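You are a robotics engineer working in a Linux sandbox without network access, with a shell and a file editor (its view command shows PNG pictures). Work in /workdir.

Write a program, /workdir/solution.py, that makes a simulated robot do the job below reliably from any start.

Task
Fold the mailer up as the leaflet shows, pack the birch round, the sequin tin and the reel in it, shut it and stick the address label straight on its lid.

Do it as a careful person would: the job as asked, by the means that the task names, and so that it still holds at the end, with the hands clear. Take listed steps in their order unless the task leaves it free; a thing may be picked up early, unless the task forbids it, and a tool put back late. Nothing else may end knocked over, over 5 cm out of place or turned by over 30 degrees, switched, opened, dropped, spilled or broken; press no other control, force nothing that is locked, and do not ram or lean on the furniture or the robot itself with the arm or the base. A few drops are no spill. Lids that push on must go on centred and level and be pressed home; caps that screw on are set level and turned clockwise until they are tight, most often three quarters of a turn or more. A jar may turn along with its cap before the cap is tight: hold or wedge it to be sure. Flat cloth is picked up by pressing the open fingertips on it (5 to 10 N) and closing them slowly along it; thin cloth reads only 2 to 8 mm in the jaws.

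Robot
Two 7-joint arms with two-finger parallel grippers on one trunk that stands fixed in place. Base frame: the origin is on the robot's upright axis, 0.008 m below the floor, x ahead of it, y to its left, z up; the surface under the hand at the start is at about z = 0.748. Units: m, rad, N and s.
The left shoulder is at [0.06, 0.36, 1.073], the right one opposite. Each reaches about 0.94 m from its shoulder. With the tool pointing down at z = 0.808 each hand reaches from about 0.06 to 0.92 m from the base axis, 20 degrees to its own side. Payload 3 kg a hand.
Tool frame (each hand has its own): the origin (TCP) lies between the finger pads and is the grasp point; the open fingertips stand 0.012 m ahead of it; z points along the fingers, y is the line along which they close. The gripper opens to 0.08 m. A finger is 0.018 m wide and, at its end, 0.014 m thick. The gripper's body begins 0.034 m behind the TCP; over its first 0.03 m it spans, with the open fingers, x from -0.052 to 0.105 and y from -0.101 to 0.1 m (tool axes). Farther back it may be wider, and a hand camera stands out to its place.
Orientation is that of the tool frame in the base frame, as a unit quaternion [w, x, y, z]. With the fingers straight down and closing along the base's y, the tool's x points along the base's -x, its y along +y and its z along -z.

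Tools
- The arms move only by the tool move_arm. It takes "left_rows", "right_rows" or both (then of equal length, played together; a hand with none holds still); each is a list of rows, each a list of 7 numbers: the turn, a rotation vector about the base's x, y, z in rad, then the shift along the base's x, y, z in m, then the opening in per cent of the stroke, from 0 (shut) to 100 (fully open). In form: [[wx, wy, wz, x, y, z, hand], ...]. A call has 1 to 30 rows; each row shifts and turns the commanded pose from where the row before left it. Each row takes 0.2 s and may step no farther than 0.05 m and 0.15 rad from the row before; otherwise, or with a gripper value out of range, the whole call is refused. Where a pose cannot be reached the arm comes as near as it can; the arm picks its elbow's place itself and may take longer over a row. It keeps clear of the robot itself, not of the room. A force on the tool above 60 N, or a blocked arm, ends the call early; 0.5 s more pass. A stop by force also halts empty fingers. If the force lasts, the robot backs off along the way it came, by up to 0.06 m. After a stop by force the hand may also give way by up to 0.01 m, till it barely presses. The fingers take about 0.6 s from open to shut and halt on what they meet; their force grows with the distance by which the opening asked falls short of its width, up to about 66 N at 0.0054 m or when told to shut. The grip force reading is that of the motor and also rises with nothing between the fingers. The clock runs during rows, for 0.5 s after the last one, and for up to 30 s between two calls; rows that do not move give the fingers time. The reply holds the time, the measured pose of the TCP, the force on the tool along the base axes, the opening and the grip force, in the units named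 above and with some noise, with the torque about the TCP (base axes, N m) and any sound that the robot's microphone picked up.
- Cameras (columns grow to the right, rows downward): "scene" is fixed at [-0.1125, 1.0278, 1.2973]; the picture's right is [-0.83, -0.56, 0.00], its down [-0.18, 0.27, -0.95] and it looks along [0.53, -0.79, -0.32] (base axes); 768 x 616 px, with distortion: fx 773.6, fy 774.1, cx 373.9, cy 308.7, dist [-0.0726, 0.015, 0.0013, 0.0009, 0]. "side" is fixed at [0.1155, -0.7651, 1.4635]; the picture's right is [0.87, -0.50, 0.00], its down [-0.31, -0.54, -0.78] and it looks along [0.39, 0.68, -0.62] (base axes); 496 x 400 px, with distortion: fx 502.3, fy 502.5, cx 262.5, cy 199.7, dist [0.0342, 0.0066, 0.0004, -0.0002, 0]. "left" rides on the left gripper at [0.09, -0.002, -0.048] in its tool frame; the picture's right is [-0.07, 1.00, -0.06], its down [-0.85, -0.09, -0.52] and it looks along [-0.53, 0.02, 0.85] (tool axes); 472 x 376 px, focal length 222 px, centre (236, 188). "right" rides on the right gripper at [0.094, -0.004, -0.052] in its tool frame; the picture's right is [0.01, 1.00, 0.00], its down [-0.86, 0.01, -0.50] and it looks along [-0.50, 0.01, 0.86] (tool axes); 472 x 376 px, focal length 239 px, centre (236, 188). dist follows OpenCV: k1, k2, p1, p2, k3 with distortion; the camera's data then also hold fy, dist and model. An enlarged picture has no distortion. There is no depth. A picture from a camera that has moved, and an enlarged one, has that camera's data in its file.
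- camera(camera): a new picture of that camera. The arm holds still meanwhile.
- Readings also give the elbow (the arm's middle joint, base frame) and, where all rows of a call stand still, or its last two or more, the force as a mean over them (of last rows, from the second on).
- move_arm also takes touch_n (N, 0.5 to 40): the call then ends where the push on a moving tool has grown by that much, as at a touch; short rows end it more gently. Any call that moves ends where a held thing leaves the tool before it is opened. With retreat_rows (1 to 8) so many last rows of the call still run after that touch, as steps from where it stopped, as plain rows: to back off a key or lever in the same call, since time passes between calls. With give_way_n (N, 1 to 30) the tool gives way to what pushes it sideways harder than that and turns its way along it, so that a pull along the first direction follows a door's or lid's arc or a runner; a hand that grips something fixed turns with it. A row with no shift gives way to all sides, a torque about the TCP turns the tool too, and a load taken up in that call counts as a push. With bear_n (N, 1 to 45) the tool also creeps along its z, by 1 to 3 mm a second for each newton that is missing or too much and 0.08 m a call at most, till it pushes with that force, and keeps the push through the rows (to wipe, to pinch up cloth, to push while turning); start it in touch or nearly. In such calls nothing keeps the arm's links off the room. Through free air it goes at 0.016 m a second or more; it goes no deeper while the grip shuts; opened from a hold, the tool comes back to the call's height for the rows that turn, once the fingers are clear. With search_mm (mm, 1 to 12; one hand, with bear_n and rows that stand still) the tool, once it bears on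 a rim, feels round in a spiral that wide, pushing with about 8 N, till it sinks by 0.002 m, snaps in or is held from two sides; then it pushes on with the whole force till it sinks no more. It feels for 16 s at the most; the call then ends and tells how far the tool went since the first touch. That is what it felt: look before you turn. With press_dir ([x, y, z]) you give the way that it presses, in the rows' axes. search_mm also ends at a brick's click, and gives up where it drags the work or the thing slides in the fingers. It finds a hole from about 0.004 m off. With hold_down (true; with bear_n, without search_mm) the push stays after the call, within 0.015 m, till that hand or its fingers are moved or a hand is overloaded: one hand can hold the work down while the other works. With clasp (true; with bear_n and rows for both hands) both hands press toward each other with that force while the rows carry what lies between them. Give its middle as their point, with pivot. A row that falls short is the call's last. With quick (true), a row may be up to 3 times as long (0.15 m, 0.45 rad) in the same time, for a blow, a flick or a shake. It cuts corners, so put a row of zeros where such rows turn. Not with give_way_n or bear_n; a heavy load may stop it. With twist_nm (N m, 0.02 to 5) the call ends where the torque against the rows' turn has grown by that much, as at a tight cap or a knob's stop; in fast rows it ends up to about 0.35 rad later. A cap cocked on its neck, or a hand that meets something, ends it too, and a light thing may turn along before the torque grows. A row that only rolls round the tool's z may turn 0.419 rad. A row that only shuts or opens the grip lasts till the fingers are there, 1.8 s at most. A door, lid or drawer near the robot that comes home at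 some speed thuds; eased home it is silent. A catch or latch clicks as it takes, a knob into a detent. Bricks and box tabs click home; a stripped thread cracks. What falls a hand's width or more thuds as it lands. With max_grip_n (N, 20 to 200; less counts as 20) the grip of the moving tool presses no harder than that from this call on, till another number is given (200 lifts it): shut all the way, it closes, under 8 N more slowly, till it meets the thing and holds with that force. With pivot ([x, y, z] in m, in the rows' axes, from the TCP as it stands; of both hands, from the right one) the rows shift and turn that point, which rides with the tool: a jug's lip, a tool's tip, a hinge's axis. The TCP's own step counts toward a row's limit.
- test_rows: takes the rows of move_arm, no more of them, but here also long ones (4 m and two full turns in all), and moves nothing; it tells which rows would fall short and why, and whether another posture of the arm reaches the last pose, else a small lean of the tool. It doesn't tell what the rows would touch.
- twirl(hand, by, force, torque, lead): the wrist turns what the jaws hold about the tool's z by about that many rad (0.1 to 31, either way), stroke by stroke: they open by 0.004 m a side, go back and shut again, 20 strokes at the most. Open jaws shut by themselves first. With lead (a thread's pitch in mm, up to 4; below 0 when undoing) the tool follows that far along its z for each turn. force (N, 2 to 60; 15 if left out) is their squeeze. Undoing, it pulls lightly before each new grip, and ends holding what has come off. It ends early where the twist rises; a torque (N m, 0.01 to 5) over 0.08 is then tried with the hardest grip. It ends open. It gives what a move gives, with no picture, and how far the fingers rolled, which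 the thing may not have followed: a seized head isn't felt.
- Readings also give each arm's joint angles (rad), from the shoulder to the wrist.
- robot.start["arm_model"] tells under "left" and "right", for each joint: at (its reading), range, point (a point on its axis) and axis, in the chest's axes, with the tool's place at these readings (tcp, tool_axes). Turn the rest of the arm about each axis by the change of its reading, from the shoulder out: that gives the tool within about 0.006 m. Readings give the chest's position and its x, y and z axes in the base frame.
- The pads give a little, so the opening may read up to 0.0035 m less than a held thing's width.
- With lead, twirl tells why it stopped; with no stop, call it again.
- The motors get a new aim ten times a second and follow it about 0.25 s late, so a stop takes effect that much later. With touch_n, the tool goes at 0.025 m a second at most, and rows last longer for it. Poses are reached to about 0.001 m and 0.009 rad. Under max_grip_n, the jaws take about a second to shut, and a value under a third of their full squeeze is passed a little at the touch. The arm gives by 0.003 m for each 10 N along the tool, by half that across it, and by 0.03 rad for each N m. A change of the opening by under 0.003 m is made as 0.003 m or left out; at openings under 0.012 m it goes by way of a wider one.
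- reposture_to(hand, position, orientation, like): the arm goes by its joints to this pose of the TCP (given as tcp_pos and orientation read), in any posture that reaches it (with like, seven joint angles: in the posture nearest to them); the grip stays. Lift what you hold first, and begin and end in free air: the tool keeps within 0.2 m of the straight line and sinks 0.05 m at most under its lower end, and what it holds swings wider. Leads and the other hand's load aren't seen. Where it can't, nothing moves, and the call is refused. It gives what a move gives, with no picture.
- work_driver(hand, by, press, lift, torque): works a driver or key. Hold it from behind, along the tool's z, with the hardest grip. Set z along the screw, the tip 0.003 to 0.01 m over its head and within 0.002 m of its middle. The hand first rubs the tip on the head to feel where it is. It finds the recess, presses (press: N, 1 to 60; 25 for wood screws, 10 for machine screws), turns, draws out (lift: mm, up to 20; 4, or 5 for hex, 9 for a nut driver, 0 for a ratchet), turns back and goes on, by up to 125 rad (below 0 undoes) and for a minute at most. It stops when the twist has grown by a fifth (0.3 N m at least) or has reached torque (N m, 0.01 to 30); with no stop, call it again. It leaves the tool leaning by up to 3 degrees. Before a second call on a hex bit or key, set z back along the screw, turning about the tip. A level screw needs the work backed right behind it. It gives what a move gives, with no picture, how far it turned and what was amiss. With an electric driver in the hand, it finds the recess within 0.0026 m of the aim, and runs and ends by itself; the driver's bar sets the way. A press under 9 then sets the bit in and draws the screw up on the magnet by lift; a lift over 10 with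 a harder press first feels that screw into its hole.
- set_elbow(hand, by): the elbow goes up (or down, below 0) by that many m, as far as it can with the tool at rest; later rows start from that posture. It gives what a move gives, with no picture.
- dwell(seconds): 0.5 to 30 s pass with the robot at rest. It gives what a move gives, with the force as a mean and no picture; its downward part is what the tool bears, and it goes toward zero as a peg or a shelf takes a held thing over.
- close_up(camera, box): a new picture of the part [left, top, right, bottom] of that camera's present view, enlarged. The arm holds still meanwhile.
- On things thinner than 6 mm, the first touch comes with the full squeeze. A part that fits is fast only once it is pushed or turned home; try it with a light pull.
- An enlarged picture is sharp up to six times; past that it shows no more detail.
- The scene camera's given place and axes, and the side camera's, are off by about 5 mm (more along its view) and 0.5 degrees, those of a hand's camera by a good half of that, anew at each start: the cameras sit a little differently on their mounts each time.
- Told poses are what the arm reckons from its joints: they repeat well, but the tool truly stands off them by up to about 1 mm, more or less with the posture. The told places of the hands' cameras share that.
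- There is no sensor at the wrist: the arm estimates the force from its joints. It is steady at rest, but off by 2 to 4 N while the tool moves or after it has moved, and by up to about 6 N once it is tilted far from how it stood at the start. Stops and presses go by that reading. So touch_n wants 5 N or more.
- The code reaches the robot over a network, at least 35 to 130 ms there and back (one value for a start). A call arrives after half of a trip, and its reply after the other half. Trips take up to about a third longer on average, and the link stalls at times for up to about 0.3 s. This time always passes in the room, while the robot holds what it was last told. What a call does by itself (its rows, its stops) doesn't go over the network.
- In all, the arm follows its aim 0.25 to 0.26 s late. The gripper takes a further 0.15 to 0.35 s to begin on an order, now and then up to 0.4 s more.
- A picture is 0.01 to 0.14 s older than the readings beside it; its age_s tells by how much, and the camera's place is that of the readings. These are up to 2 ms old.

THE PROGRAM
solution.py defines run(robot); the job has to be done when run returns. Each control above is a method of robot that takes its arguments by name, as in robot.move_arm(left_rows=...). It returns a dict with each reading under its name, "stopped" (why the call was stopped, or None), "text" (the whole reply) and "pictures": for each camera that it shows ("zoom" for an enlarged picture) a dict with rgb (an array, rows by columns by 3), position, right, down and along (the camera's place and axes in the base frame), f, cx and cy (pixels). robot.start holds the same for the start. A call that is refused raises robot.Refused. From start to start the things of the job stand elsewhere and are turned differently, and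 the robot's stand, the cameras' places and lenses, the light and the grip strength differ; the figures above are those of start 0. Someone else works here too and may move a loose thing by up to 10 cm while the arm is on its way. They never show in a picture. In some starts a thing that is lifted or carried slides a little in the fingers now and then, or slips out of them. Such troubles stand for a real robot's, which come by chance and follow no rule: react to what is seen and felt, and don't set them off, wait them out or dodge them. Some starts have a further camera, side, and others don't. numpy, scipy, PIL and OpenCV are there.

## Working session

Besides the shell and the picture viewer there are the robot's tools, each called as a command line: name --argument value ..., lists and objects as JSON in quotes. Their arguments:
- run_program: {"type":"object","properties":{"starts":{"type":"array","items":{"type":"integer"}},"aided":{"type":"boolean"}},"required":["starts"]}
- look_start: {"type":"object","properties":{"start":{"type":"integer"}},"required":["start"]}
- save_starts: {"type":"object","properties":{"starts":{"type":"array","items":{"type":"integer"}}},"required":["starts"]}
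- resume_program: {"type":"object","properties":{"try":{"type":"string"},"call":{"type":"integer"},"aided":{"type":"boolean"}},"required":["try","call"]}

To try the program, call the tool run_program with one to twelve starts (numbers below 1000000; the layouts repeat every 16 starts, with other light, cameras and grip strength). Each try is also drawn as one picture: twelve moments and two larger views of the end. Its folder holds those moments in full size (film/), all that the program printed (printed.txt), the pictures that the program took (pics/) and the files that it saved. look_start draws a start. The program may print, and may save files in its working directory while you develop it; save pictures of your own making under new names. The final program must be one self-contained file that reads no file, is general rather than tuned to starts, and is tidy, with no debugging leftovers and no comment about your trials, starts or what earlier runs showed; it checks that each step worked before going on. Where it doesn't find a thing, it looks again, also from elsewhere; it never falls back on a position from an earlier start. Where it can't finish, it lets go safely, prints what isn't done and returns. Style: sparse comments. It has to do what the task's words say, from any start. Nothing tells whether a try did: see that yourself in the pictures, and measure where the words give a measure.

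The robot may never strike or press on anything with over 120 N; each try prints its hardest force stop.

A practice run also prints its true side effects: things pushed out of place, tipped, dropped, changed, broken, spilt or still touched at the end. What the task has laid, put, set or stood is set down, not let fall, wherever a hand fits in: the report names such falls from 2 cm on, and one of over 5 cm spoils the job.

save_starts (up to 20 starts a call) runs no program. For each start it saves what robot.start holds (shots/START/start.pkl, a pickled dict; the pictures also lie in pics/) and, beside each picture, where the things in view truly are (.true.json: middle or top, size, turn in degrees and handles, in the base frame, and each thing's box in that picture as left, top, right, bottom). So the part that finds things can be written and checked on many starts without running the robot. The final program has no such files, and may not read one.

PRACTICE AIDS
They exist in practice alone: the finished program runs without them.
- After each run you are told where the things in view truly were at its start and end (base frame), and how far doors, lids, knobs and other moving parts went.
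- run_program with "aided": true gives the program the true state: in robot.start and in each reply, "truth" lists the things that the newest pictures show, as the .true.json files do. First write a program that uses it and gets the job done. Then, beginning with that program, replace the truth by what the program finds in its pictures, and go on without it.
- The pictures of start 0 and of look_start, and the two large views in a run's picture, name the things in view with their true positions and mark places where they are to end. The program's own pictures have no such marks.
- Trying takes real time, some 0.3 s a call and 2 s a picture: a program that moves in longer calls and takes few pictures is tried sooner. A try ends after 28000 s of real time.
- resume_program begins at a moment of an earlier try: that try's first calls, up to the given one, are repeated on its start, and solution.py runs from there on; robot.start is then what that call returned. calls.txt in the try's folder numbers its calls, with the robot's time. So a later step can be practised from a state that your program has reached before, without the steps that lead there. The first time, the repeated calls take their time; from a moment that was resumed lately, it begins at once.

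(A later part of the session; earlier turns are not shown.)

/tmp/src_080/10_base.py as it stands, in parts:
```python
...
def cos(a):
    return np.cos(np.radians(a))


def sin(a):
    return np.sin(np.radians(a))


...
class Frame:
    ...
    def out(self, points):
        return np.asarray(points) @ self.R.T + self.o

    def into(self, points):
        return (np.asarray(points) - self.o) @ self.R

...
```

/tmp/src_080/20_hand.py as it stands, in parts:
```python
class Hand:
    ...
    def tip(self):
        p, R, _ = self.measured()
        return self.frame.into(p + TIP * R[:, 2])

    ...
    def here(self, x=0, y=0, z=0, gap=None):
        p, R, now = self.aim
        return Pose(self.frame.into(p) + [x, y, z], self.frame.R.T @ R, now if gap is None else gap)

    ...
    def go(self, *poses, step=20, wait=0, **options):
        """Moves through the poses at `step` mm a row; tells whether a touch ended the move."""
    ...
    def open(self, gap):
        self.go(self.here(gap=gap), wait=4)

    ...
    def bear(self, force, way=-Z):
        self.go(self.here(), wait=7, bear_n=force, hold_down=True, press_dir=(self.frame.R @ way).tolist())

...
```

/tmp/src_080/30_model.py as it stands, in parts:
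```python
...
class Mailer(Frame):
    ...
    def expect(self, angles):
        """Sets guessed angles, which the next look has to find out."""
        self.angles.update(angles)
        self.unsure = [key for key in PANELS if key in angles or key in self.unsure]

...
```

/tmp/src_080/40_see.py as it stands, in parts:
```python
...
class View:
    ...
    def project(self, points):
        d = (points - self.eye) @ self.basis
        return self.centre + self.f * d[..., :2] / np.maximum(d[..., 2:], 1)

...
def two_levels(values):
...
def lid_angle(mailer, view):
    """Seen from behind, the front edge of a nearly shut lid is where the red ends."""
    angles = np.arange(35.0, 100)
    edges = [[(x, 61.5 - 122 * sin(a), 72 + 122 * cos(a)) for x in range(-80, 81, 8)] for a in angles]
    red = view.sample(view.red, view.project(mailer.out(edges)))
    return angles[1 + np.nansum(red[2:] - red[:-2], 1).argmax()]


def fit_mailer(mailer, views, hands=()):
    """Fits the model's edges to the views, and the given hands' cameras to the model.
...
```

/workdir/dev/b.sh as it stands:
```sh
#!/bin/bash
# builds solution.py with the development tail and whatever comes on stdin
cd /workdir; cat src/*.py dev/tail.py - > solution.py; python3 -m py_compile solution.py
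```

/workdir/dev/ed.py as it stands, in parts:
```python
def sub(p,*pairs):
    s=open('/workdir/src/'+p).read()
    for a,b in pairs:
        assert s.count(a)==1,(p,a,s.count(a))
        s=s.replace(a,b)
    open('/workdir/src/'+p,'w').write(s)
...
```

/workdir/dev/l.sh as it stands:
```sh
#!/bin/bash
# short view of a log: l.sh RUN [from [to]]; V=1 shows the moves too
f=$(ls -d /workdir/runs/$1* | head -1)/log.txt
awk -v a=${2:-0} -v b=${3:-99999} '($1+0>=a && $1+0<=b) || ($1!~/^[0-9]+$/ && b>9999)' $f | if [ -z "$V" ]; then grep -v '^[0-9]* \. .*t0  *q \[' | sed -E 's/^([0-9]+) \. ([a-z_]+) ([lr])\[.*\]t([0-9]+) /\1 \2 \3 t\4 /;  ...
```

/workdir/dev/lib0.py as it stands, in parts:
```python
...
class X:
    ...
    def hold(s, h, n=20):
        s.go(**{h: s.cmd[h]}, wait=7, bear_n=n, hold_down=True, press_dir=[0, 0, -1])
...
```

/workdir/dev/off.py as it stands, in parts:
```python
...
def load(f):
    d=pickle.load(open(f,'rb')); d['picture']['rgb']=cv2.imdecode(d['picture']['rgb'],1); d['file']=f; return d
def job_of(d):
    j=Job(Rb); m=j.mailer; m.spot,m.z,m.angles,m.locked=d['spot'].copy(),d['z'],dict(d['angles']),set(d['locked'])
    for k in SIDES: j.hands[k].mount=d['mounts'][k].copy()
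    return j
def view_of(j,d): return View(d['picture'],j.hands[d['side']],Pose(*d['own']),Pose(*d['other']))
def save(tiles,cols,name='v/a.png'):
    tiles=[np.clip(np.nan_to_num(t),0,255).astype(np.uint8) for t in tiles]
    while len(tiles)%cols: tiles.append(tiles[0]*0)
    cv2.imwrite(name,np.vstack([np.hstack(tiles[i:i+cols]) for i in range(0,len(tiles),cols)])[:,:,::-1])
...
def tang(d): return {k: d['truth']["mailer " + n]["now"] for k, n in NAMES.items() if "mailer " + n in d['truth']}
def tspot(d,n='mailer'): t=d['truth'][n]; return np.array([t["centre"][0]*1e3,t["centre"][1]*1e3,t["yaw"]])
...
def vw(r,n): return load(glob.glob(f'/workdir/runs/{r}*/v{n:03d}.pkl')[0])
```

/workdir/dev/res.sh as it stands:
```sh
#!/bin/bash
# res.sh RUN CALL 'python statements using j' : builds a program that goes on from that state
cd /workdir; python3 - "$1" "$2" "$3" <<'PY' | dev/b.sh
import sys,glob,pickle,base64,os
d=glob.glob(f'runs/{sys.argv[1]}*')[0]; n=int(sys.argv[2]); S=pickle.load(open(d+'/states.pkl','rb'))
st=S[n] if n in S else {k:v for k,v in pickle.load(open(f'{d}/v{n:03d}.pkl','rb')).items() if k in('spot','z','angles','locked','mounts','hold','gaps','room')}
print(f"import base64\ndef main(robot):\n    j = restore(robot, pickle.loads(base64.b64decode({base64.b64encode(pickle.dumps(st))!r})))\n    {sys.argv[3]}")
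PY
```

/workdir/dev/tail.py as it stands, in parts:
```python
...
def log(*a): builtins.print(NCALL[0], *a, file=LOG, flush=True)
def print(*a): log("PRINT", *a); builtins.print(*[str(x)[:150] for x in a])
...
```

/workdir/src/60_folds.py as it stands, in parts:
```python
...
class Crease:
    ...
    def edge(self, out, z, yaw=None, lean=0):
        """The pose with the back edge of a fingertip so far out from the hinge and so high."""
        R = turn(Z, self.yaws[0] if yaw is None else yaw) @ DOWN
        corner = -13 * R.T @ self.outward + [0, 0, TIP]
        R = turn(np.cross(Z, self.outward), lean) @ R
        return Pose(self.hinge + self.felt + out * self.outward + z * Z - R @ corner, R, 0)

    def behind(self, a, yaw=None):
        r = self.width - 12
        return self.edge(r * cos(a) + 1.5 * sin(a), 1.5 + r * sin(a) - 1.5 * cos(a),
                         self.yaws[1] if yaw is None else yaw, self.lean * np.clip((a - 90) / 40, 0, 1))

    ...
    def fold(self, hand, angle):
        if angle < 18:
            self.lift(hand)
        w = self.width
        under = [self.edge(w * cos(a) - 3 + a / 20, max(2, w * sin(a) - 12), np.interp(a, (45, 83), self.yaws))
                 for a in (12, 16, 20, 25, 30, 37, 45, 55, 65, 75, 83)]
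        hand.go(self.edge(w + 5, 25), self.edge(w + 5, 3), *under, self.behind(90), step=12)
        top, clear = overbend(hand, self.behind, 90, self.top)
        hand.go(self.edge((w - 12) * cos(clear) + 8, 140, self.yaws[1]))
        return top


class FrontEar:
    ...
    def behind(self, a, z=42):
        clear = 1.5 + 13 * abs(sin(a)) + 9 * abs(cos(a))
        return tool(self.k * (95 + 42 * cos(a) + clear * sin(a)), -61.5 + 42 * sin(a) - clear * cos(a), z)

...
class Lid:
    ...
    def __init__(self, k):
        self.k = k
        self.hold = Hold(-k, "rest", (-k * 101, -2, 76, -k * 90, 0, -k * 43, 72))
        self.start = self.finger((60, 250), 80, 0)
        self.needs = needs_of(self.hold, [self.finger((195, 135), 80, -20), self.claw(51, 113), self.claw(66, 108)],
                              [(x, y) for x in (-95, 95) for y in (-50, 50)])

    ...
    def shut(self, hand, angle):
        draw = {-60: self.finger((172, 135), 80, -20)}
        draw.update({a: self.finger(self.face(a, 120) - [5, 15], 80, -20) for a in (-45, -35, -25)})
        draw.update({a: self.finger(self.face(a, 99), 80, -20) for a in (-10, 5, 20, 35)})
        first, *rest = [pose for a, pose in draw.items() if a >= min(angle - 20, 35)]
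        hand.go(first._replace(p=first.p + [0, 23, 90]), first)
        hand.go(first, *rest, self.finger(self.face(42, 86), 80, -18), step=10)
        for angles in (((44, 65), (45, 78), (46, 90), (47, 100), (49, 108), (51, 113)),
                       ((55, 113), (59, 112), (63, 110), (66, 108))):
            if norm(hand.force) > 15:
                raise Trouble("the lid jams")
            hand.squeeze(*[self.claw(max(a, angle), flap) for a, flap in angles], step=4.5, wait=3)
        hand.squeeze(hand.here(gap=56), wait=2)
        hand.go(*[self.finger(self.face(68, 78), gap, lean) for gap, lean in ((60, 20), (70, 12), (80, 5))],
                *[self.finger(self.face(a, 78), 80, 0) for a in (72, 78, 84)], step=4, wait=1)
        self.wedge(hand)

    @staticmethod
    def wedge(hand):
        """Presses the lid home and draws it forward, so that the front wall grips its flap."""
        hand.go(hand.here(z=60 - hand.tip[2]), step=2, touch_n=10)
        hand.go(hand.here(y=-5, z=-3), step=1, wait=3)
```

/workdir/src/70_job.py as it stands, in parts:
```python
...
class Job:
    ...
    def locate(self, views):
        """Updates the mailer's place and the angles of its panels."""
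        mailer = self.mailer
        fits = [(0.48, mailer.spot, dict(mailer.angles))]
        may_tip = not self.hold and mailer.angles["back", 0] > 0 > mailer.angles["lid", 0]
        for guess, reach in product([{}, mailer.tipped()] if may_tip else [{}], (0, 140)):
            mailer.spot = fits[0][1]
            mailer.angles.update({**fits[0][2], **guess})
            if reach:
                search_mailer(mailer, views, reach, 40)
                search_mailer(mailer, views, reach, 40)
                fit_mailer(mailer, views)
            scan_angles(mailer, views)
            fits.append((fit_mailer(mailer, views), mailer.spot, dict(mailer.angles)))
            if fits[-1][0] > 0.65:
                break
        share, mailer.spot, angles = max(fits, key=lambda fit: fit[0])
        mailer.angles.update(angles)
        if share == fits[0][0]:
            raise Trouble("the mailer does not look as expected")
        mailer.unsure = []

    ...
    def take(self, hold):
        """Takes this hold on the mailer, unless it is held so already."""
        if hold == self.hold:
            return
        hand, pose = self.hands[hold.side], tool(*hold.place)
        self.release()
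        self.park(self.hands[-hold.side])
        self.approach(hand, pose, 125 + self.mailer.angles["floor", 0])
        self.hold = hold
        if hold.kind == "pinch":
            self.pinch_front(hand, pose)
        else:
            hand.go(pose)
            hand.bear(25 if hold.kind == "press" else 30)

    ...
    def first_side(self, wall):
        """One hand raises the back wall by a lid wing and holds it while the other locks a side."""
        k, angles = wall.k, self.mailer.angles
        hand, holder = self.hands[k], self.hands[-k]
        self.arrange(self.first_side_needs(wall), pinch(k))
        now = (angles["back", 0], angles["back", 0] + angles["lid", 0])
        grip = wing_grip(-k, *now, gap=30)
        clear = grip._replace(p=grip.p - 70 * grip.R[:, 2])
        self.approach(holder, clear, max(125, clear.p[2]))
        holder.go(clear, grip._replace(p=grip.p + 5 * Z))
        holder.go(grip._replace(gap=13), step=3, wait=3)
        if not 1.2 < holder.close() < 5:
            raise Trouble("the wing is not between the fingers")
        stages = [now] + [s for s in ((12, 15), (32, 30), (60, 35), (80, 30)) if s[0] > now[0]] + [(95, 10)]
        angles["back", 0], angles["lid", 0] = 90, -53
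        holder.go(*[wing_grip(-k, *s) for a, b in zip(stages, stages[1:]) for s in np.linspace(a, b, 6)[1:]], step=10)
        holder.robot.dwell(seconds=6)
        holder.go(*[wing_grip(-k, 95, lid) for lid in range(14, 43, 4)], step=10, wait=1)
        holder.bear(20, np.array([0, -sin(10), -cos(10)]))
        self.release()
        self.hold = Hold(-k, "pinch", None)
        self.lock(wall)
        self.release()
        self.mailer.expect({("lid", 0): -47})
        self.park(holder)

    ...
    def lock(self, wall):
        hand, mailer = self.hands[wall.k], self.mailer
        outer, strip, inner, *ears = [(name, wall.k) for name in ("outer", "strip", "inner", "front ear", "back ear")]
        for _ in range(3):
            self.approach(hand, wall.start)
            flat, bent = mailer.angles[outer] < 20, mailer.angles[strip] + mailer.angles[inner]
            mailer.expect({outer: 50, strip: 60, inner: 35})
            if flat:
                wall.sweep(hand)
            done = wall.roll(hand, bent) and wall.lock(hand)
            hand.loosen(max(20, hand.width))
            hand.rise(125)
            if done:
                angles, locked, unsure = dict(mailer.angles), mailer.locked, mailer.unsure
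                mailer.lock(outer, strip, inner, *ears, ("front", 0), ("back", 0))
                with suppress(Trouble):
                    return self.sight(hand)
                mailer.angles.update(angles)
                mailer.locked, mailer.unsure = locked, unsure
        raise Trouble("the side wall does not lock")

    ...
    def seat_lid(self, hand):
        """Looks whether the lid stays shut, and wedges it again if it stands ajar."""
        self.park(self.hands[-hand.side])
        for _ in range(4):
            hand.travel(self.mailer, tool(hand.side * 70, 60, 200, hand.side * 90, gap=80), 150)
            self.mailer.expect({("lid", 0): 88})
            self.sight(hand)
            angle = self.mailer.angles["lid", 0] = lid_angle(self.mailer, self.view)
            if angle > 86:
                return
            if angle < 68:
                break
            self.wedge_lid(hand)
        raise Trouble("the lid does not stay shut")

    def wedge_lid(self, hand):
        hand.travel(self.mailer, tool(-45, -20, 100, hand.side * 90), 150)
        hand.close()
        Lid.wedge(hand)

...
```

```bash
cd /workdir && cat dev/off.py dev/ov.py dev/ed.py; ls runs | tail -30
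```

```text
# offline access to the program's parts and to saved views
import sys,glob,pickle,time,json,os
exec("".join(open(f).read() for f in sorted(glob.glob('/workdir/src/*.py'))))
np.set_printoptions(precision=1, suppress=True, linewidth=220)
class Rb: start=pickle.load(open('/workdir/shots/0/start.pkl','rb'))
def load(f):
    d=pickle.load(open(f,'rb')); d['picture']['rgb']=cv2.imdecode(d['picture']['rgb'],1); d['file']=f; return d
def job_of(d):
    j=Job(Rb); m=j.mailer; m.spot,m.z,m.angles,m.locked=d['spot'].copy(),d['z'],dict(d['angles']),set(d['locked'])
    for k in SIDES: j.hands[k].mount=d['mounts'][k].copy()
    return j
def view_of(j,d): return View(d['picture'],j.hands[d['side']],Pose(*d['own']),Pose(*d['other']))
def save(tiles,cols,name='v/a.png'):
    tiles=[np.clip(np.nan_to_num(t),0,255).astype(np.uint8) for t in tiles]
    while len(tiles)%cols: tiles.append(tiles[0]*0)
    cv2.imwrite(name,np.vstack([np.hstack(tiles[i:i+cols]) for i in range(0,len(tiles),cols)])[:,:,::-1])
NAMES = {("front", 0): "front wall", ("back", 0): "back wall", ("lid", 0): "lid", ("flap", 0): "tuck flap"}
for _k, _s in ((-1, "left"), (1, "right")):
    for _a, _b in (("front ear", "front ear"), ("back ear", "back ear"), ("wing", "lid wing"), ("outer", "outer wall"), ("strip", "wall top"), ("inner", "inner wall")):
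        NAMES[_a, _k] = f"{_s} {_b}"
AB = {k: "".join(w[0] for w in n.split()).upper() for k, n in NAMES.items()}
def tang(d): return {k: d['truth']["mailer " + n]["now"] for k, n in NAMES.items() if "mailer " + n in d['truth']}
def tspot(d,n='mailer'): t=d['truth'][n]; return np.array([t["centre"][0]*1e3,t["centre"][1]*1e3,t["yaw"]])
def set_true(j,d): j.mailer.angles.update(tang(d)); j.mailer.spot=tspot(d)
def overlay(j,v,d,z=1.5):
    im=cv2.resize(d['picture']['rgb'],None,fx=z,fy=z); o=Outline(j.mailer,v).match(3)
    e=np.zeros(len(o.at)); e[o.good]=abs(o.errors(*map(np.array,zip(*folded(j.mailer.angles).values()))))<1.5
    for p,ok,f in zip(o.at,e,o.fall):
        if abs(p).max()<2000: cv2.circle(im,tuple(int(x) for x in (p+.5)*z),1,(0,255,0) if ok else (255,255,0) if np.isfinite(f) else (0,120,255),-1)
    return im
def vw(r,n): return load(glob.glob(f'/workdir/runs/{r}*/v{n:03d}.pkl')[0])
# overlay: run, view numbers; 't' as first argument uses the truth
exec(open('dev/off.py').read())
a=sys.argv[1:]; t=a[0]=='t'; a=a[t:]; T=[]
for n in a[1:]:
    d=vw(a[0],int(n)); j=job_of(d); v=view_of(j,d)
    if t: set_true(j,d)
    print(n,d['who'],round(fit_mailer(j.mailer,[v]),2)); T.append(overlay(j,v,d,1.5 if len(a)<6 else 1))
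save(T,min(len(T),2 if len(a)<6 else 3))
def sub(p,*pairs):
    s=open('/workdir/src/'+p).read()
    for a,b in pairs:
        assert s.count(a)==1,(p,a,s.count(a))
        s=s.replace(a,b)
    open('/workdir/src/'+p,'w').write(s)
def between(p,a,b,new):
    s=open('/workdir/src/'+p).read(); i=s.index(a); j=s.index(b,i) if b else len(s); open('/workdir/src/'+p,'w').write(s[:i]+new+s[j:])
074_start102
075_start102
076_start101
076_start102
076_start107
076_start108
076_start109
076_start110
076_start111
076_start99
077_start110
078_start110
079_start110
080_start101
080_start102
080_start111
081_start102
082_start102
082_start110
082_start99
083_start112
083_start113
083_start114
083_start116
083_start119
083_start121
083_start122
083_start123
083_start124
083_start125
```

```bash
cd /workdir; grep -n "==" runs/083_start122/log.txt | tail -12; V=1 dev/l.sh 083_start122 430 470 | cut -c1-170
```

```text
200:189 == creasing the back ear cpu 38
215:203 == creasing the inner cpu 41
239:226 == creasing the front ear cpu 45
251:235 == locking the first side wall cpu 52
300:284 == locking the second side wall cpu 56
332:312 == packing the birch round cpu 60
377:349 == packing the sequin tin cpu 75
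439:411 == packing the reel cpu 79
470:439 == shutting the lid cpu 81
501:463 == taking the label cpu 95
514:477 == aiming the label cpu 96
536:496 == pressing the label down cpu 97
430 . rise l[-262.1 90. 95.3] F[-2 -1 0] w42.9 M[459 -19 -95]t0
431 . carry l[2.8 -30.5 95.4] F[-3 -1 0] w42.9 M[459 -19 -95]t0
432 fit 0.91 err [0.9 -0.8 -0. ] 
433 . carry l[3.2 14. 45.3] F[-2 -1 0] w42.9 M[459 -19 -95]t0
434 . carry l[3.2 13.6 25.6] F[-2 -1 0] w42.9 M[460 -19 -95]t0
435 . open l[3.5 13.7 26. ] F[-1 -1 1] w51.9 M[460 -19 -95]t0
436 . carry l[2.6 13.9 109.8] F[-3 -1 -1] w51.9 M[460 -19 -95]t0
437 . travel l[0.2 13.3 135. ] F[-1 0 -1] w80.0 M[460 -19 -95]t0
438 fit 0.92 err [-0.5 -0.7 0. ] 
439 . approach l[-0.7 14.2 135.1] F[-2 0 -1] w80.0 M[460 -19 -95]t0
439 discs | s1.00 r23 sequ [-0.3 0.7 2. ] | s1.00 r23 reel [-0.1 -0.9 -0.2] | s1.00 r24 birc [-0.1 -0.2 1.2]
439 == shutting the lid cpu 81
439 spot [459.5 -19.7 -95. ] 0.02 stay
439 spot [459.5 -19.7 -95. ] 0.02 stay
439 spot [459.5 -19.7 -95. ] 0.02 stay
440 . rise l[-0.5 14.4 243.3] F[-1 1 0] w80.0 M[460 -19 -95]t0
441 . travel l[-99.9 -1.8 246.5] F[-1 0 1] w71.4 M[460 -19 -95]t0
442 . travel l[-100.3 -1.3 128.1] F[-2 -1 2] w71.4 M[460 -19 -95]t0
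443 fit 0.88 err [-0.8 -0.3 -0.1] 
444 . approach l[-101.2 -2.7 128. ] F[-1 -1 1] w71.4 M[460 -19 -95]t0
445 . take l[-101.1 -2.7 75.4] F[-2 -1 1] w71.4 M[460 -19 -95]t0
446 . bear l[-103.6 -0.6 66. ] F[-9 -3 27] w71.4 M[460 -20 -95]t0
447 . rise r[342.3 -27.7 243.1] F[0 -2 -2] w80.0 M[460 -20 -95]t0
448 . travel r[9.7 20.1 250.2] F[0 -3 -1] w80.0 M[460 -20 -95]t0
449 fit 0.81 err [-1.3 -1. -0. ] 
450 . approach r[10.4 19.4 249.4] F[0 -2 -1] w80.0 M[460 -20 -95]t0
451 . shut r[10.8 133.3 148.9] F[-2 -1 3] w80.0 M[460 -20 -95]t0 L=-55 TF=80
452 . shut r[10.9 -34.1 148. ] F[1 1 5] w80.0 M[460 -20 -95]t0 L=42 TF=63
453 . squeeze r[10.7 -21.4 116.6] F[-1 -4 3] w44.5 M[472 -27 -95]t0 L=56 TF=90
454 . squeeze r[10.6 -31.8 93.4] F[1 -3 3] w47.6 M[476 -27 -95]t0 L=70 TF=76
455 . squeeze r[10.5 -32.1 93.7] F[0 -3 4] w55.8 M[476 -27 -95]t0
456 . shut r[10.4 -56.1 80.2] F[-1 -1 3] w80.0 M[467 -27 -96]t0 L=83 TF=63
457 . wedge r[10.6 -56.2 75.4] F[-2 -3 3] w80.0 M[466 -27 -96]t0 L=86 TF=51
458 . wedge r[10.1 -60.1 74.8] F[0 1 6] w80.0 M[465 -27 -96]t0
459 . rise r[10.1 -61.6 147.2] F[0 -2 -1] w80.0 M[461 -26 -95]t0 L=52
460 . rise l[-102.5 -2.1 131.3] F[-2 -1 3] w71.4 M[461 -26 -95]t0
461 . travel l[400.4 319.2 240.7] F[0 1 0] w71.4 M[461 -26 -95]t0
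462 . travel r[70.4 60.4 200.1] F[1 0 0] w80.0 M[461 -26 -95]t0
463 fit 0.63 err [1.1 -0.1 -0.1] L:85/52 TF:90/51
463 fit 0.10 err [-45. 45.1 -71.7] L:83/52 TF:90/51
463 fit 0.11 err [-46.6 43. -69.9] L:84/52 TF:28/51
463 lid 93.0 52.3
463 == taking the label cpu 95
464 . travel r[490.8 -403. 220.4] F[-2 3 2] w80.0 M[461 -26 -95]t0
466 . travel r[500.7 -395.4 180. ] F[0 0 1] w80.0 M[461 -26 -95]t0
467 plate (76, 114, 75) [-0.3 -1.1 -0.2] [76.3 114.1 76.3]
468 . travel r[0.3 -14. 150.3] F[-1 -1 0] w80.0 M[461 -26 -95]t0
469 . travel r[0.4 -13.8 134.5] F[-2 -2 0] w80.0 M[461 -26 -95]t0
470 plate (76, 114, 75) [-0.1 -0.6 -0.2] [76.8 114.4 75. ]
```

```bash
cd /workdir && for r in runs/083_start* runs/082_start*; do n=$(grep -m1 "== shutting" $r/log.txt | cut -d' ' -f1); [ -z "$n" ] && continue; echo "$r"; V=1 dev/l.sh $(basename $r) $n $((n+45)) | grep -E " bear | wedge |lid [0-9]" | head -4 | cut -c1-120; done
```

```text
runs/083_start112
441 . bear r[101.6 -2.4 68.5] F[1 -4 28] w71.6 M[480 2 -90]t0
452 . wedge l[-8.3 -56.6 69.1] F[0 -3 3] w80.0 M[481 4 -90]t0 L=91 TF=88
453 . wedge l[-8.7 -59.2 68.6] F[0 1 6] w80.0 M[479 5 -89]t0
459 lid 91.0 91.1
runs/083_start113
379 . bear l[-100.7 -0.4 69.3] F[-5 -5 30] w70.8 M[492 1 -95]t0
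390 . wedge r[9.1 -57.2 69.5] F[3 -1 1] w79.9 M[486 -2 -98]t0 L=92 TF=88
391 . wedge r[9.6 -59.9 68.9] F[3 4 5] w80.1 M[484 -3 -99]t0
396 lid 92.0 91.1
runs/083_start114
412 . bear l[-100.3 -1.4 71.2] F[-1 -6 31] w71.4 M[469 -10 -95]t0
422 . wedge r[10.2 -56.4 69. ] F[0 -1 2] w79.8 M[469 -10 -95]t0 L=91 TF=88
423 . wedge r[10.1 -58.5 68.8] F[0 5 3] w80.1 M[469 -10 -95]t0
429 lid 91.0 91.1
runs/083_start119
461 . bear r[102.3 -1.2 66.7] F[1 -6 30] w72.0 M[481 -7 -90]t0
472 . wedge l[-8.9 -54.8 68.8] F[0 0 4] w79.9 M[481 -7 -90]t0 L=92 TF=88
473 . wedge l[-8.5 -57.7 68.3] F[-1 5 6] w79.9 M[481 -7 -90]t0
478 lid 91.0 91.1
runs/083_start121
459 . bear r[102.5 -0.5 67.3] F[7 -6 28] w72.2 M[509 31 -85]t0
471 . wedge l[-8.8 -56.9 69.7] F[-2 -1 5] w79.7 M[509 32 -85]t0 L=92 TF=88
472 . wedge l[-9. -58.8 69.1] F[-3 4 8] w79.9 M[509 32 -85]t0
477 lid 92.0 91.1
runs/083_start122
446 . bear l[-103.6 -0.6 66. ] F[-9 -3 27] w71.4 M[460 -20 -95]t0
457 . wedge r[10.6 -56.2 75.4] F[-2 -3 3] w80.0 M[466 -27 -96]t0 L=86 TF=51
458 . wedge r[10.1 -60.1 74.8] F[0 1 6] w80.0 M[465 -27 -96]t0
463 lid 93.0 52.3
runs/083_start123
385 . bear r[101.3 -2.3 69.8] F[1 -5 28] w71.4 M[499 11 -85]t0
396 . wedge l[-9.4 -57.2 69.5] F[-1 0 -1] w79.7 M[499 11 -85]t0 L=92 TF=88
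397 . wedge l[-9.2 -59.8 68.8] F[-1 6 3] w80.1 M[499 11 -85]t0
402 lid 92.0 91.1
runs/083_start124
395 . bear r[101.2 -1.6 68.5] F[3 -4 28] w72.6 M[490 81 -90]t0
406 . wedge l[-9.7 -56.3 68.5] F[0 -4 4] w79.8 M[490 81 -90]t0 L=91 TF=88
407 . wedge l[-9.5 -58.9 67.7] F[-1 2 6] w80.2 M[490 81 -90]t0
412 lid 92.0 91.1
runs/083_start125
397 . bear r[103.1 -2. 66.7] F[2 -3 27] w72.5 M[471 2 -90]t0
408 . wedge l[-9.5 -57. 68.4] F[0 -2 1] w79.7 M[472 2 -90]t0 L=91 TF=88
409 . wedge l[-10. -58.3 68.1] F[0 5 6] w79.9 M[472 2 -90]t0
414 lid 91.0 91.2
runs/082_start102
449 . bear l[-101.7 -0.7 70.2] F[-2 -2 29] w71.0 M[532 -101 -95]t0
460 . wedge r[8.7 -56.4 69.1] F[0 2 2] w79.8 M[531 -107 -95]t0 L=92 TF=88
461 . wedge r[8.5 -59.6 68.7] F[0 2 8] w79.8 M[528 -107 -95]t0
468 lid 91.0 91.4
runs/082_start110
411 . bear l[-100.1 -2. 69.9] F[2 -9 29] w71.4 M[490 -18 -90]t0
421 . wedge r[9.7 -56.6 69.1] F[5 -3 6] w79.6 M[491 -18 -90]t0 L=91 TF=88
422 . wedge r[9.7 -58.5 68.5] F[2 6 9] w79.9 M[491 -18 -90]t0
427 lid 92.0 91.1
runs/082_start99
380 . bear r[101. -0.5 68.6] F[4 -6 28] w71.9 M[463 70 -90]t0
408 . bear r[100.8 -1. 69.3] F[5 -7 30] w72.1 M[463 71 -90]t0
```

```bash
cd /workdir && cat > /tmp/a.py <<'E'
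exec(open('dev/off.py').read())
T=[]
for r,n in (('083_start122',463),('083_start122',513),('083_start114',429),('083_start112',459)):
    d=vw(r,n); j=job_of(d); v=view_of(j,d); j.mailer.spot=tspot(d)
    print(r,n,d['who'],tang(d)['lid',0],tang(d)['flap',0],lid_angle(j.mailer,v), j.mailer.into(v.eye))
    im=cv2.resize(d['picture']['rgb'],None,fx=1.5,fy=1.5)
    for a in (50,70,90):
        for p in v.project(j.mailer.out([(x, 61.5 - 122 * sin(a), 72 + 122 * cos(a)) for x in range(-80, 81, 8)])):
            cv2.circle(im,tuple(int(x) for x in (p+.5)*1.5),1,(0,255,0),-1)
    T.append(im)
save(T,2)
E
python3 /tmp/a.py
```

```text
083_start122 463 ['attempt', 'shut_lid', 'seat_lid', 'sight'] 52.3 50.7 96.0 [158.9  63.2 266.4]
083_start122 513 ['attempt', 'recover', 'find_mailer', 'look_at'] 53.3 50.7 50.0 [160.8 -54.3 326.8]
083_start114 429 ['attempt', 'shut_lid', 'seat_lid', 'sight'] 91.1 88.5 92.0 [158.2  56.8 259.9]
083_start112 459 ['attempt', 'shut_lid', 'seat_lid', 'sight'] 91.1 88.5 91.0 [-147.3   63.8  254.6]
```

View /workdir/v/a.png

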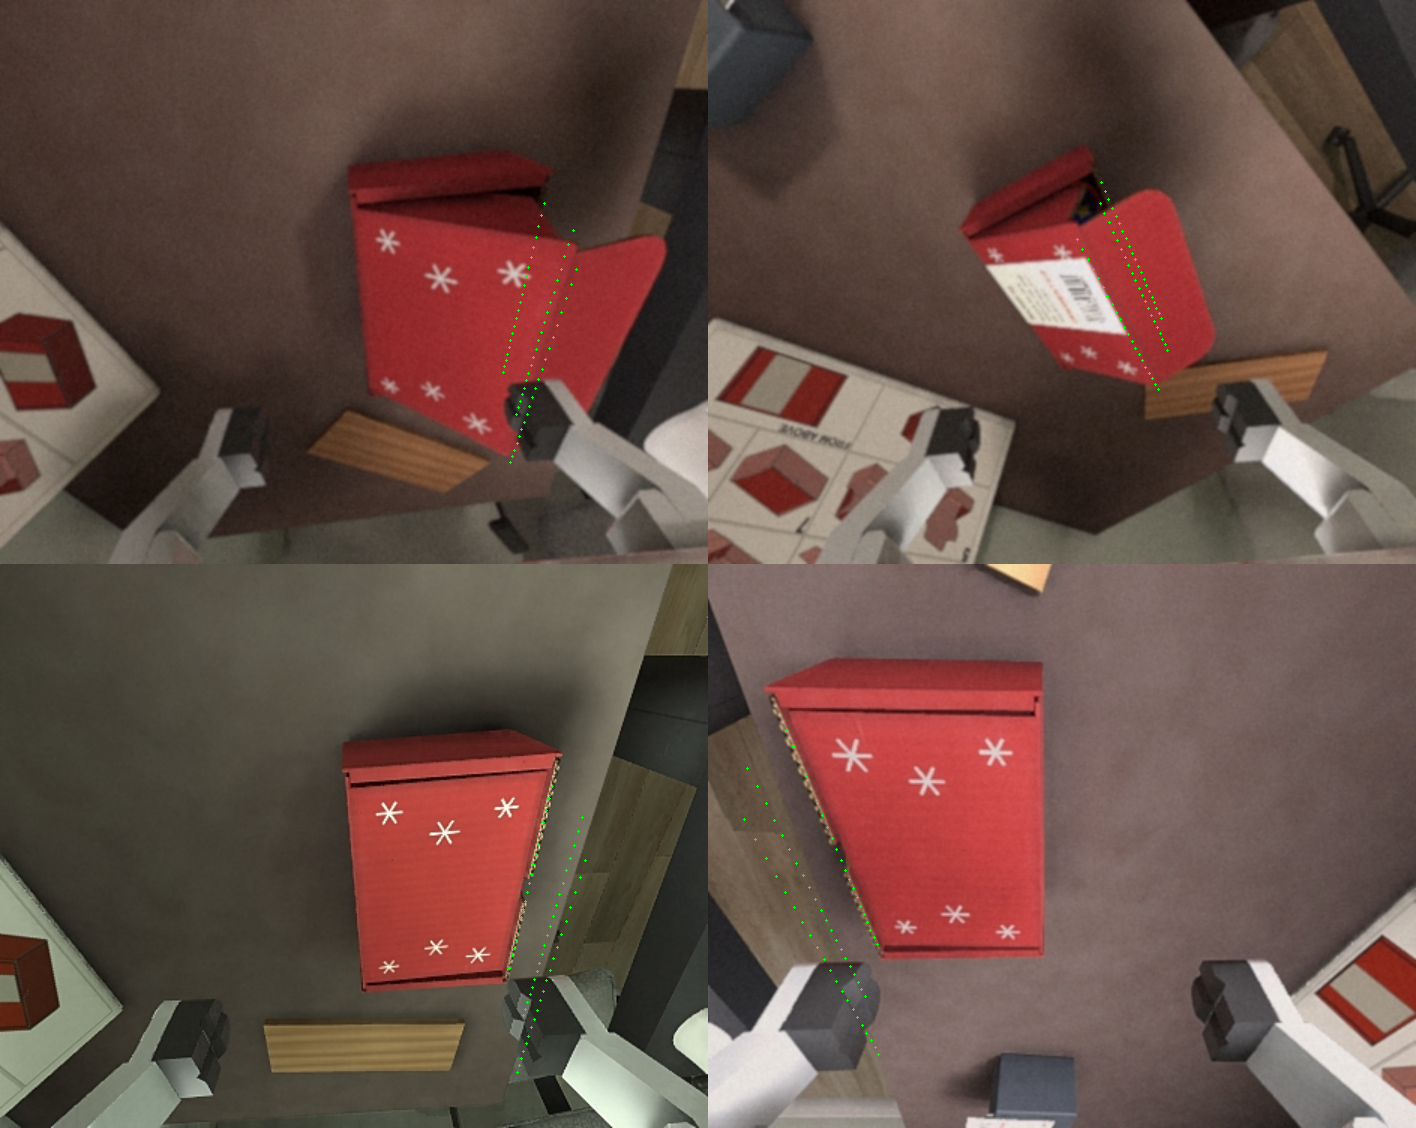

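```bash
cd /workdir && grep -n "==" runs/083_start116/log.txt | tail -3; n=$(grep -m1 "== locking the first" runs/083_start116/log.txt | cut -d' ' -f1); V=1 dev/l.sh 083_start116 $n $((n+45)) | cut -c1-170
```

```text
193:177 == creasing the inner cpu 36
216:199 == creasing the front ear cpu 40
228:208 == locking the first side wall cpu 46
208 fit 0.84 err [-0.3 0.3 0.4] RWT:0/3 RIW:45/42
208 spot [450. -20. -90.] 0.00 
208 spot [430. 70. -75.] 0.10 
208 == locking the first side wall cpu 46
208 spot [450. -20. -90.] 0.00 
208 way 6 0.00
208 way 6 0.00
209 . loosen r[61.4 -61.5 38.6] F[0 0 1] w29.7 M[441 -19 -80]t0
210 . rise r[61.6 -61.1 128.3] F[0 -1 0] w29.7 M[441 -19 -80]t0
211 . travel r[400.3 -358.2 240.6] F[0 0 0] w29.7 M[441 -19 -80]t0
212 . reposture r[400.5 -358.4 239.7] F[-1 0 1] w29.7 M[441 -19 -80]t0
213 . travel l[-60.5 -61.9 124.7] F[-1 1 1] w50.1 M[441 -19 -80]t0
214 fit 0.69 err [-0.9 -0.4 0.5] 
215 . approach l[-60.9 -61.6 124.8] F[-2 1 2] w50.1 M[441 -19 -80]t0
216 . pinch_front l[-61. -62.1 38. ] F[-1 0 2] w50.1 M[441 -19 -80]t0
217 . close l[-61. -62.1 38. ] F[-1 0 2] w2.7 M[440 -19 -79]t0
218 . slide l[388.4 41. 38.1] F[1 3 0] w2.7 M[451 -20 -89]t0
219 . travel r[88.2 199.3 127.9] F[0 0 1] w29.7 M[451 -20 -89]t0
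220 fit 0.94 err [-0.3 -0.5 -0.3] 
221 . approach r[86. 199.4 125.5] F[1 0 0] w29.7 M[451 -20 -89]t0
222 . first_side r[86.4 169.3 29.6] F[0 1 2] w29.7 M[451 -20 -89]t0
223 . first_side r[85.8 170.7 25.4] F[0 1 5] w12.7 M[451 -20 -89]t0
224 . close r[86.3 170.2 25.8] F[1 0 4] w2.7 M[451 -20 -89]t0 RLW=90
225 . first_side r[87.3 92.6 100.2] F[2 5 1] w2.7 M[446 -20 -90]t0 BW=89 L=-82
227 . first_side r[86.9 70.3 115.2] F[2 3 2] w2.7 M[448 -20 -90]t0 BW=92 L=-53
228 . bear r[86.3 70.3 114.5] F[4 4 20] w2.7 M[448 -19 -90]t0
229 . loosen l[-62.3 -61.4 38.6] F[-2 -1 2] w29.7 M[445 -18 -89]t0
230 . rise l[-62.7 -62.4 128. ] F[-1 1 0] w29.7 M[445 -18 -89]t0
231 . rise l[-62.7 -62.4 239.4] F[-1 0 0] w29.7 M[443 -18 -89]t0
232 . travel l[-250.4 -12.1 239.3] F[0 1 0] w0.0 M[443 -17 -89]t0
233 . travel l[-250.3 -11.7 125.5] F[-1 0 1] w0.0 M[442 -17 -89]t0
234 fit 0.74 err [-0.4 0.2 -0.4] RLW:93/89 RIW:47/42
235 . approach l[-250.9 -11.9 125.1] F[0 -1 1] w0.0 M[442 -17 -89]t0
236 . sweep l[-251.6 -11.8 23.6] F[-2 0 1] w0.0 M[441 -17 -89]t0 BW=89 L=-50
237 . sweep l[-105.9 -11.8 99.8] F[-3 -1 1] w0.0 M[439 -18 -89]t0 LOW=57 LWT=10 LIW=78
239 . sweep l[-218.1 -11.6 94.3] F[-2 0 1] w0.0 M[385 -20 -89]t2 BW=44 L=-4 LOW=28 LWT=1 LIW=45
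240 . roll l[-234.8 -11.5 97.3] F[0 0 1] w32.1 M[385 -20 -89]t2
241 . roll l[-99.7 -11.5 76.4] F[-4 -1 2] w31.9 M[385 -22 -89]t1 LFE=90 LBE=92 LOW=90 LWT=7 LIW=60
242 . squeeze l[-90.8 -10.4 73.4] F[-3 -2 5] w26.0 M[385 -21 -89]t0 LFE=95 LWT=19 LIW=78
243 . loosen l[-91.2 -9.9 74.9] F[-1 1 3] w26.0 M[385 -19 -90]t0 LFE=90 LWT=16 LIW=74
244 . rise l[-91.6 -10.2 123.4] F[-1 0 3] w26.0 M[384 -20 -89]t0 LBE=86 LOW=60 LWT=9 LIW=52
245 . rise l[-91.7 -10. 239.6] F[-2 0 1] w26.0 M[384 -20 -89]t0 LIW=46
246 . travel l[-250.3 -11.9 239.6] F[-1 -1 1] w0.0 M[384 -20 -89]t0
247 . travel l[-250.5 -12. 125.3] F[-2 -1 1] w0.0 M[384 -21 -89]t0
248 fit 0.22 err [57.6 3.7 0.5] BW:90/41 L:-52/-4 LWT:60/9 LIW:24/46
248 fit 0.54 err [151. -23.6 64.9] BW:89/41 L:-53/-4 LWT:60/9 LIW:35/46
248 fit 0.54 err [150.9 -23.8 65.1] BW:89/41 L:-53/-4 LWT:60/9 LIW:34/46
249 . rise l[-212.3 210.3 238.8] F[-2 2 1] w0.0 M[384 -20 -89]t0
250 . travel l[-246.3 -2.5 239. ] F[-1 3 1] w0.0 M[384 -20 -89]t0 left hand out of reach, approached as far as the arm can: row 9 (row 9: joint 3, 7 at its end (1 is at t
251 . reposture l[-250.7 -12.2 238.9] F[-1 1 0] w0.0 M[384 -20 -89]t0
252 . travel l[-251.3 -12. 124.9] F[0 2 1] w0.0 M[384 -20 -89]t0 LFE=86 LOW=48
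253 fit 0.05 err [151.2 -25.3 65.7] BW:89/42 L:-53/-4 LWT:60/9 LIW:34/46
253 fit 0.33 err [-2.7 45. -4.8] BW:89/42 L:-53/-4 LWT:61/9 LIW:35/46
253 fit 0.52 err [-0.7 42.3 -0.3] BW:89/42 L:-53/-4 LWT:61/9 LIW:35/46
```

```bash
cd /workdir && for r in runs/083_start*; do n=$(grep -m1 "== locking the first" $r/log.txt | cut -d' ' -f1); [ -z "$n" ] && continue; echo "$r"; V=1 dev/l.sh $(basename $r) $n $((n+50)) | grep -A3 -m1 -E " bear " | cut -c1-120; done
```

```text
runs/083_start112
258 . bear r[87.8 70. 114.3] F[2 2 21] w2.7 M[490 -121 -74]t0
259 . loosen l[-61.6 -61.9 39.8] F[0 -3 1] w29.6 M[489 -121 -73]t0
260 . rise l[-62.1 -62.4 129. ] F[0 -1 0] w29.6 M[489 -121 -73]t0
261 . rise l[-61.5 -62.2 239.1] F[-2 -1 2] w29.6 M[488 -122 -73]t0
runs/083_start113
227 . bear r[86.9 69.5 114.2] F[4 4 17] w2.9 M[497 -49 -90]t0
228 . loosen l[-60.5 -61.8 38.8] F[-3 -2 -1] w29.7 M[495 -48 -90]t0
229 . rise l[-61.2 -62.2 128.5] F[-2 -1 -1] w29.7 M[495 -48 -90]t0
230 . rise l[-61.3 -62.7 239. ] F[-2 -1 0] w29.7 M[494 -48 -90]t0
runs/083_start114
247 . bear l[-87.9 70.5 116.1] F[-5 4 20] w3.0 M[466 -1 -90]t0
248 . loosen r[60.1 -62.9 39.3] F[0 1 0] w30.0 M[466 -1 -90]t0
249 . rise r[60.1 -62.5 128.7] F[2 1 -1] w30.0 M[466 -1 -90]t0
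250 . rise r[60.2 -62.3 239.1] F[0 0 0] w30.0 M[466 -1 -90]t0
runs/083_start116
228 . bear r[86.3 70.3 114.5] F[4 4 20] w2.7 M[448 -19 -90]t0
229 . loosen l[-62.3 -61.4 38.6] F[-2 -1 2] w29.7 M[445 -18 -89]t0
230 . rise l[-62.7 -62.4 128. ] F[-1 1 0] w29.7 M[445 -18 -89]t0
231 . rise l[-62.7 -62.4 239.4] F[-1 0 0] w29.7 M[443 -18 -89]t0
runs/083_start119
288 . bear l[-86.8 69.1 115.9] F[-3 4 18] w2.9 M[447 -110 -84]t0
289 . loosen r[60.6 -62.6 39.1] F[-1 -1 0] w30.0 M[447 -110 -84]t0
290 . rise r[60.9 -62.2 129. ] F[-1 -1 -1] w30.0 M[446 -110 -84]t0
291 . rise r[60.7 -62.2 239. ] F[0 1 1] w30.0 M[446 -110 -84]t0
runs/083_start121
291 . bear r[87.1 70.7 115. ] F[5 2 20] w2.6 M[487 -60 -95]t0
292 . loosen l[-60.9 -61.9 38.8] F[-2 0 2] w29.8 M[487 -60 -95]t0
293 . rise l[-60.3 -61.9 128.7] F[-2 0 2] w29.8 M[486 -60 -95]t0
294 . rise l[-60.5 -61.9 239.1] F[-2 0 2] w29.8 M[486 -60 -95]t0
runs/083_start122
254 . bear r[86.9 69.8 114.4] F[4 3 19] w2.7 M[396 -10 -95]t0
255 . loosen l[-62.2 -61.8 38.3] F[-1 0 0] w29.6 M[396 -10 -95]t0
256 . rise l[-62.5 -62.1 128.9] F[-2 0 0] w29.6 M[395 -10 -95]t0
257 . rise l[-62.9 -62.2 238.8] F[-2 0 0] w29.6 M[395 -10 -95]t0
runs/083_start123
218 . bear r[87.8 70.3 114.1] F[5 2 19] w2.7 M[466 0 -91]t0
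219 . loosen l[-60.9 -62.1 38.5] F[0 0 0] w29.8 M[466 0 -91]t0
220 . rise l[-61. -61.9 127.5] F[0 2 -1] w29.8 M[466 0 -91]t0
221 . rise l[-61. -62.4 240. ] F[-3 0 0] w29.8 M[465 0 -90]t0
runs/083_start124
232 . bear r[87.7 70.4 114.2] F[8 4 21] w2.7 M[437 81 -90]t0
233 . loosen l[-60.3 -61.7 37.5] F[-1 -3 -1] w29.6 M[437 81 -90]t0
234 . rise l[-60.2 -61.7 127.9] F[0 -3 0] w29.6 M[436 81 -90]t0
235 . rise l[-60.5 -62. 239. ] F[-1 -2 0] w29.6 M[436 81 -90]t0
runs/083_start125
227 . bear r[87.3 69.2 114.7] F[3 2 20] w2.9 M[457 -89 -85]t0
228 . loosen l[-61.5 -62.1 38.7] F[-2 -1 -2] w29.9 M[457 -89 -85]t0
229 . rise l[-61.5 -61.8 128.4] F[-1 0 0] w29.9 M[457 -89 -85]t0
230 . rise l[-60.8 -61.9 238.9] F[-2 -1 -1] w29.9 M[457 -89 -85]t0
```

```bash
cd /workdir && grep -H PRINT runs/083_start*/log.txt | sed 's/runs.083_start//; s/.log.txt//' | cut -c1-150
```

```text
112:141 PRINT creasing the front ear: the arm cannot bend it far enough
112:374 PRINT packing the sequin tin: stopped in row 1 (left hand): the held thing left the tool; the commanded pose is now the measured one
114:122 PRINT creasing the inner: stopped in row 8 (right hand): the force on the tool passed its limit at 60 N (the readings are from after the stop)
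116:257 PRINT locking the first side wall: the mailer does not look as expected
116:301 PRINT locking the first side wall: the mailer does not look as expected
116:341 PRINT locking the first side wall: the mailer does not look as expected
116:383 PRINT locking the first side wall: the mailer does not look as expected
116:383 PRINT Gave up at locking the first side wall. Not done: fold the mailer, pack the goods, shut the lid, stick the label on.
119:69 PRINT folding the front wall: stopped in row 11 (left hand): the force on the tool passed its limit at 60 N (the readings are from after the st
119:114 PRINT creasing the flap: stopped in row 3 (left hand): the force on the tool passed its limit at 60 N (the readings are from after the stop); 
121:36 PRINT finding the things: the board or the label is not seen
122:39 PRINT folding the front wall: stopped in row 8 (left hand): the force on the tool passed its limit at 60 N (the readings are from after the sto
122:363 PRINT packing the sequin tin: it is no longer where it was
122:500 PRINT pressing the label down: the mailer does not look as expected
122:513 PRINT pressing the label down: the mailer does not look as expected
122:523 PRINT pressing the label down: the mailer does not look as expected
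122:533 PRINT pressing the label down: the mailer does not look as expected
122:533 PRINT Gave up at pressing the label down. Not done: stick the label on.
```

```bash
cd /workdir && cp -r src /tmp/src_083 && cat > /tmp/e.py <<'E'
exec(open('dev/ed.py').read())
sub('40_see.py',
('''    """Seen from behind, the front edge of a nearly shut lid is where the red ends."""
    angles = np.arange(35.0, 100)
''','''    """Seen from behind, the front edge of a nearly shut lid is where the red ends. None if the flap sticks out."""
    angles = np.arange(55.0, 100)
'''),
('''    return angles[1 + np.nansum''','''    if (red[0] > np.mean(two_levels(view.red))).sum() > np.isfinite(red[0]).sum() / 2:
        return None
    return angles[1 + np.nansum'''))
sub('60_folds.py',
('''        w = self.width
        under = [self.edge(w * cos(a) - 3 + a / 20, max(2, w * sin(a) - 12), np.interp(a, (45, 83), self.yaws))
                 for a in (12, 16, 20, 25, 30, 37, 45, 55, 65, 75, 83)]
        hand.go(self.edge(w + 5, 25), self.edge(w + 5, 3), *under, self.behind(90), step=12)
''','''        w = self.width
        under = [(w * cos(a) - 3 + a / 20, max(2.5, w * sin(a) - 12), np.interp(a, (45, 83), self.yaws))
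                 for a in (12, 16, 20, 25, 30, 37, 45, 55, 65, 75, 83) if a >= min(angle - 22, 65)]
        low = under[0][1]
        hand.go(*[self.edge(*place) for place in ((w + 5, low + 22), (w + 5, low), *under)], self.behind(90), step=12)
'''),
('''(-k * 101, -2, 76, -k * 90, 0, -k * 43, 72)''','''(-k * 101, -2, 76, -k * 90, 0, -k * 32, 72)'''),
('''        self.wedge(hand)

''','''        return self.wedge(hand)

'''),
('''        """Presses the lid home and draws it forward, so that the front wall grips its flap."""
        hand.go(hand.here(z=60 - hand.tip[2]), step=2, touch_n=10)
        hand.go(hand.here(y=-5, z=-3), step=1, wait=3)
''','''        """Presses the lid home and draws it forward, so that the front wall grips its flap."""
        hand.go(hand.here(z=60 - hand.tip[2]), step=2, touch_n=10)
        hand.go(hand.here(y=-5, z=-3), step=1, wait=3)
'''),
('''        return self.wedge(hand)

''','''        self.wedge(hand)

'''))
sub('70_job.py',
('''            fits.append((fit_mailer(mailer, views), mailer.spot, dict(mailer.angles)))
''','''            doubt = 0.14 if reach and len(views) == 1 else 0
            fits.append((fit_mailer(mailer, views) - doubt, mailer.spot, dict(mailer.angles)))
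'''),
('''hand.bear(25 if hold.kind == "press" else 30)''','''hand.bear(25 if hold.kind == "press" else 38)'''),
('''holder.bear(20, np.array''','''holder.bear(36, np.array'''),
('''{outer: 50, strip: 60, inner: 35}''','''{outer: 50, strip: 45, inner: 35}'''),
('''            angle = self.mailer.angles["lid", 0] = lid_angle(self.mailer, self.view)
            if angle > 86:
                return
            if angle < 68:
                break
            self.wedge_lid(hand)
''','''            if self.mailer.angles["lid", 0] < 45:
                break
            angle = lid_angle(self.mailer, self.view)
            if not angle or angle < 68:
                self.mailer.expect({("lid", 0): angle or 52, ("flap", 0): 55})
                break
            self.mailer.angles["lid", 0] = angle
            if angle > 86:
                return
            self.wedge_lid(hand)
'''))
E
python3 /tmp/e.py && cat > /tmp/a.py <<'E'
exec(open('dev/off.py').read())
import re
for f in sorted(glob.glob('runs/08[0-3]*/log.txt')):
    for m in re.finditer(r'^(\d+) +lid ',open(f).read(),re.M):
        d=load(f[:-7]+f'v{int(m[1]):03d}.pkl'); j=job_of(d); v=view_of(j,d); j.mailer.expect({('lid',0):88})
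        try: j.locate([v])
        except Trouble as t: print(t)
        print(f[5:-8],m[1],tang(d)['lid',0],round(j.mailer.angles['lid',0]),lid_angle(j.mailer,v))
d,e=vw('083_start122',513),None
fs=[f for f in sorted(glob.glob('runs/083_start122/v5*.pkl'))][:4]; print(fs)
E
python3 /tmp/a.py
```

```text
080_start101 430 90.9 82 92.0
080_start101 494 91.2 87 92.0
080_start102 438 65.8 67 70.0
080_start102 446 74.4 75 77.0
080_start102 454 75.2 75 78.0
080_start102 462 75.4 75 78.0
080_start102 481 75.4 76 78.0
080_start102 489 75.6 76 78.0
080_start102 497 75.4 75 78.0
080_start102 505 75.5 76 78.0
080_start102 524 75.5 76 78.0
080_start102 532 75.6 76 78.0
080_start102 540 75.5 75 77.0
080_start102 548 75.4 75 77.0
080_start102 567 75.5 76 78.0
080_start102 575 75.7 78 77.0
080_start102 583 75.5 78 77.0
080_start102 591 75.6 75 77.0
080_start111 394 91.1 84 91.0
080_start111 458 91.1 84 91.0
082_start102 468 91.4 84 91.0
082_start102 536 91.4 84 91.0
082_start110 427 91.1 87 92.0
082_start110 491 91.2 87 91.0
082_start99 424 91.2 84 92.0
082_start99 488 91.1 87 92.0
083_start112 459 91.1 84 91.0
083_start112 523 91.3 90 92.0
083_start113 396 91.1 88 92.0
083_start113 459 91.5 84 91.0
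083_start114 429 91.1 84 91.0
083_start114 493 91.2 91 91.0
083_start119 478 91.1 85 91.0
083_start119 542 91.2 90 91.0
083_start121 477 91.1 89 92.0
083_start121 541 91.2 84 91.0
083_start122 463 52.3 85 None
083_start123 402 91.1 90 92.0
083_start123 466 91.2 89 92.0
083_start124 412 91.1 88 92.0
083_start124 476 91.2 90 92.0
083_start125 414 91.2 83 91.0
083_start125 478 91.1 84 92.0
['runs/083_start122/v500.pkl', 'runs/083_start122/v510.pkl', 'runs/083_start122/v513.pkl', 'runs/083_start122/v520.pkl']
```

```bash
cd /workdir && dev/res.sh 083_start122 463 'j.shut()'
```

```text
(no output)
```

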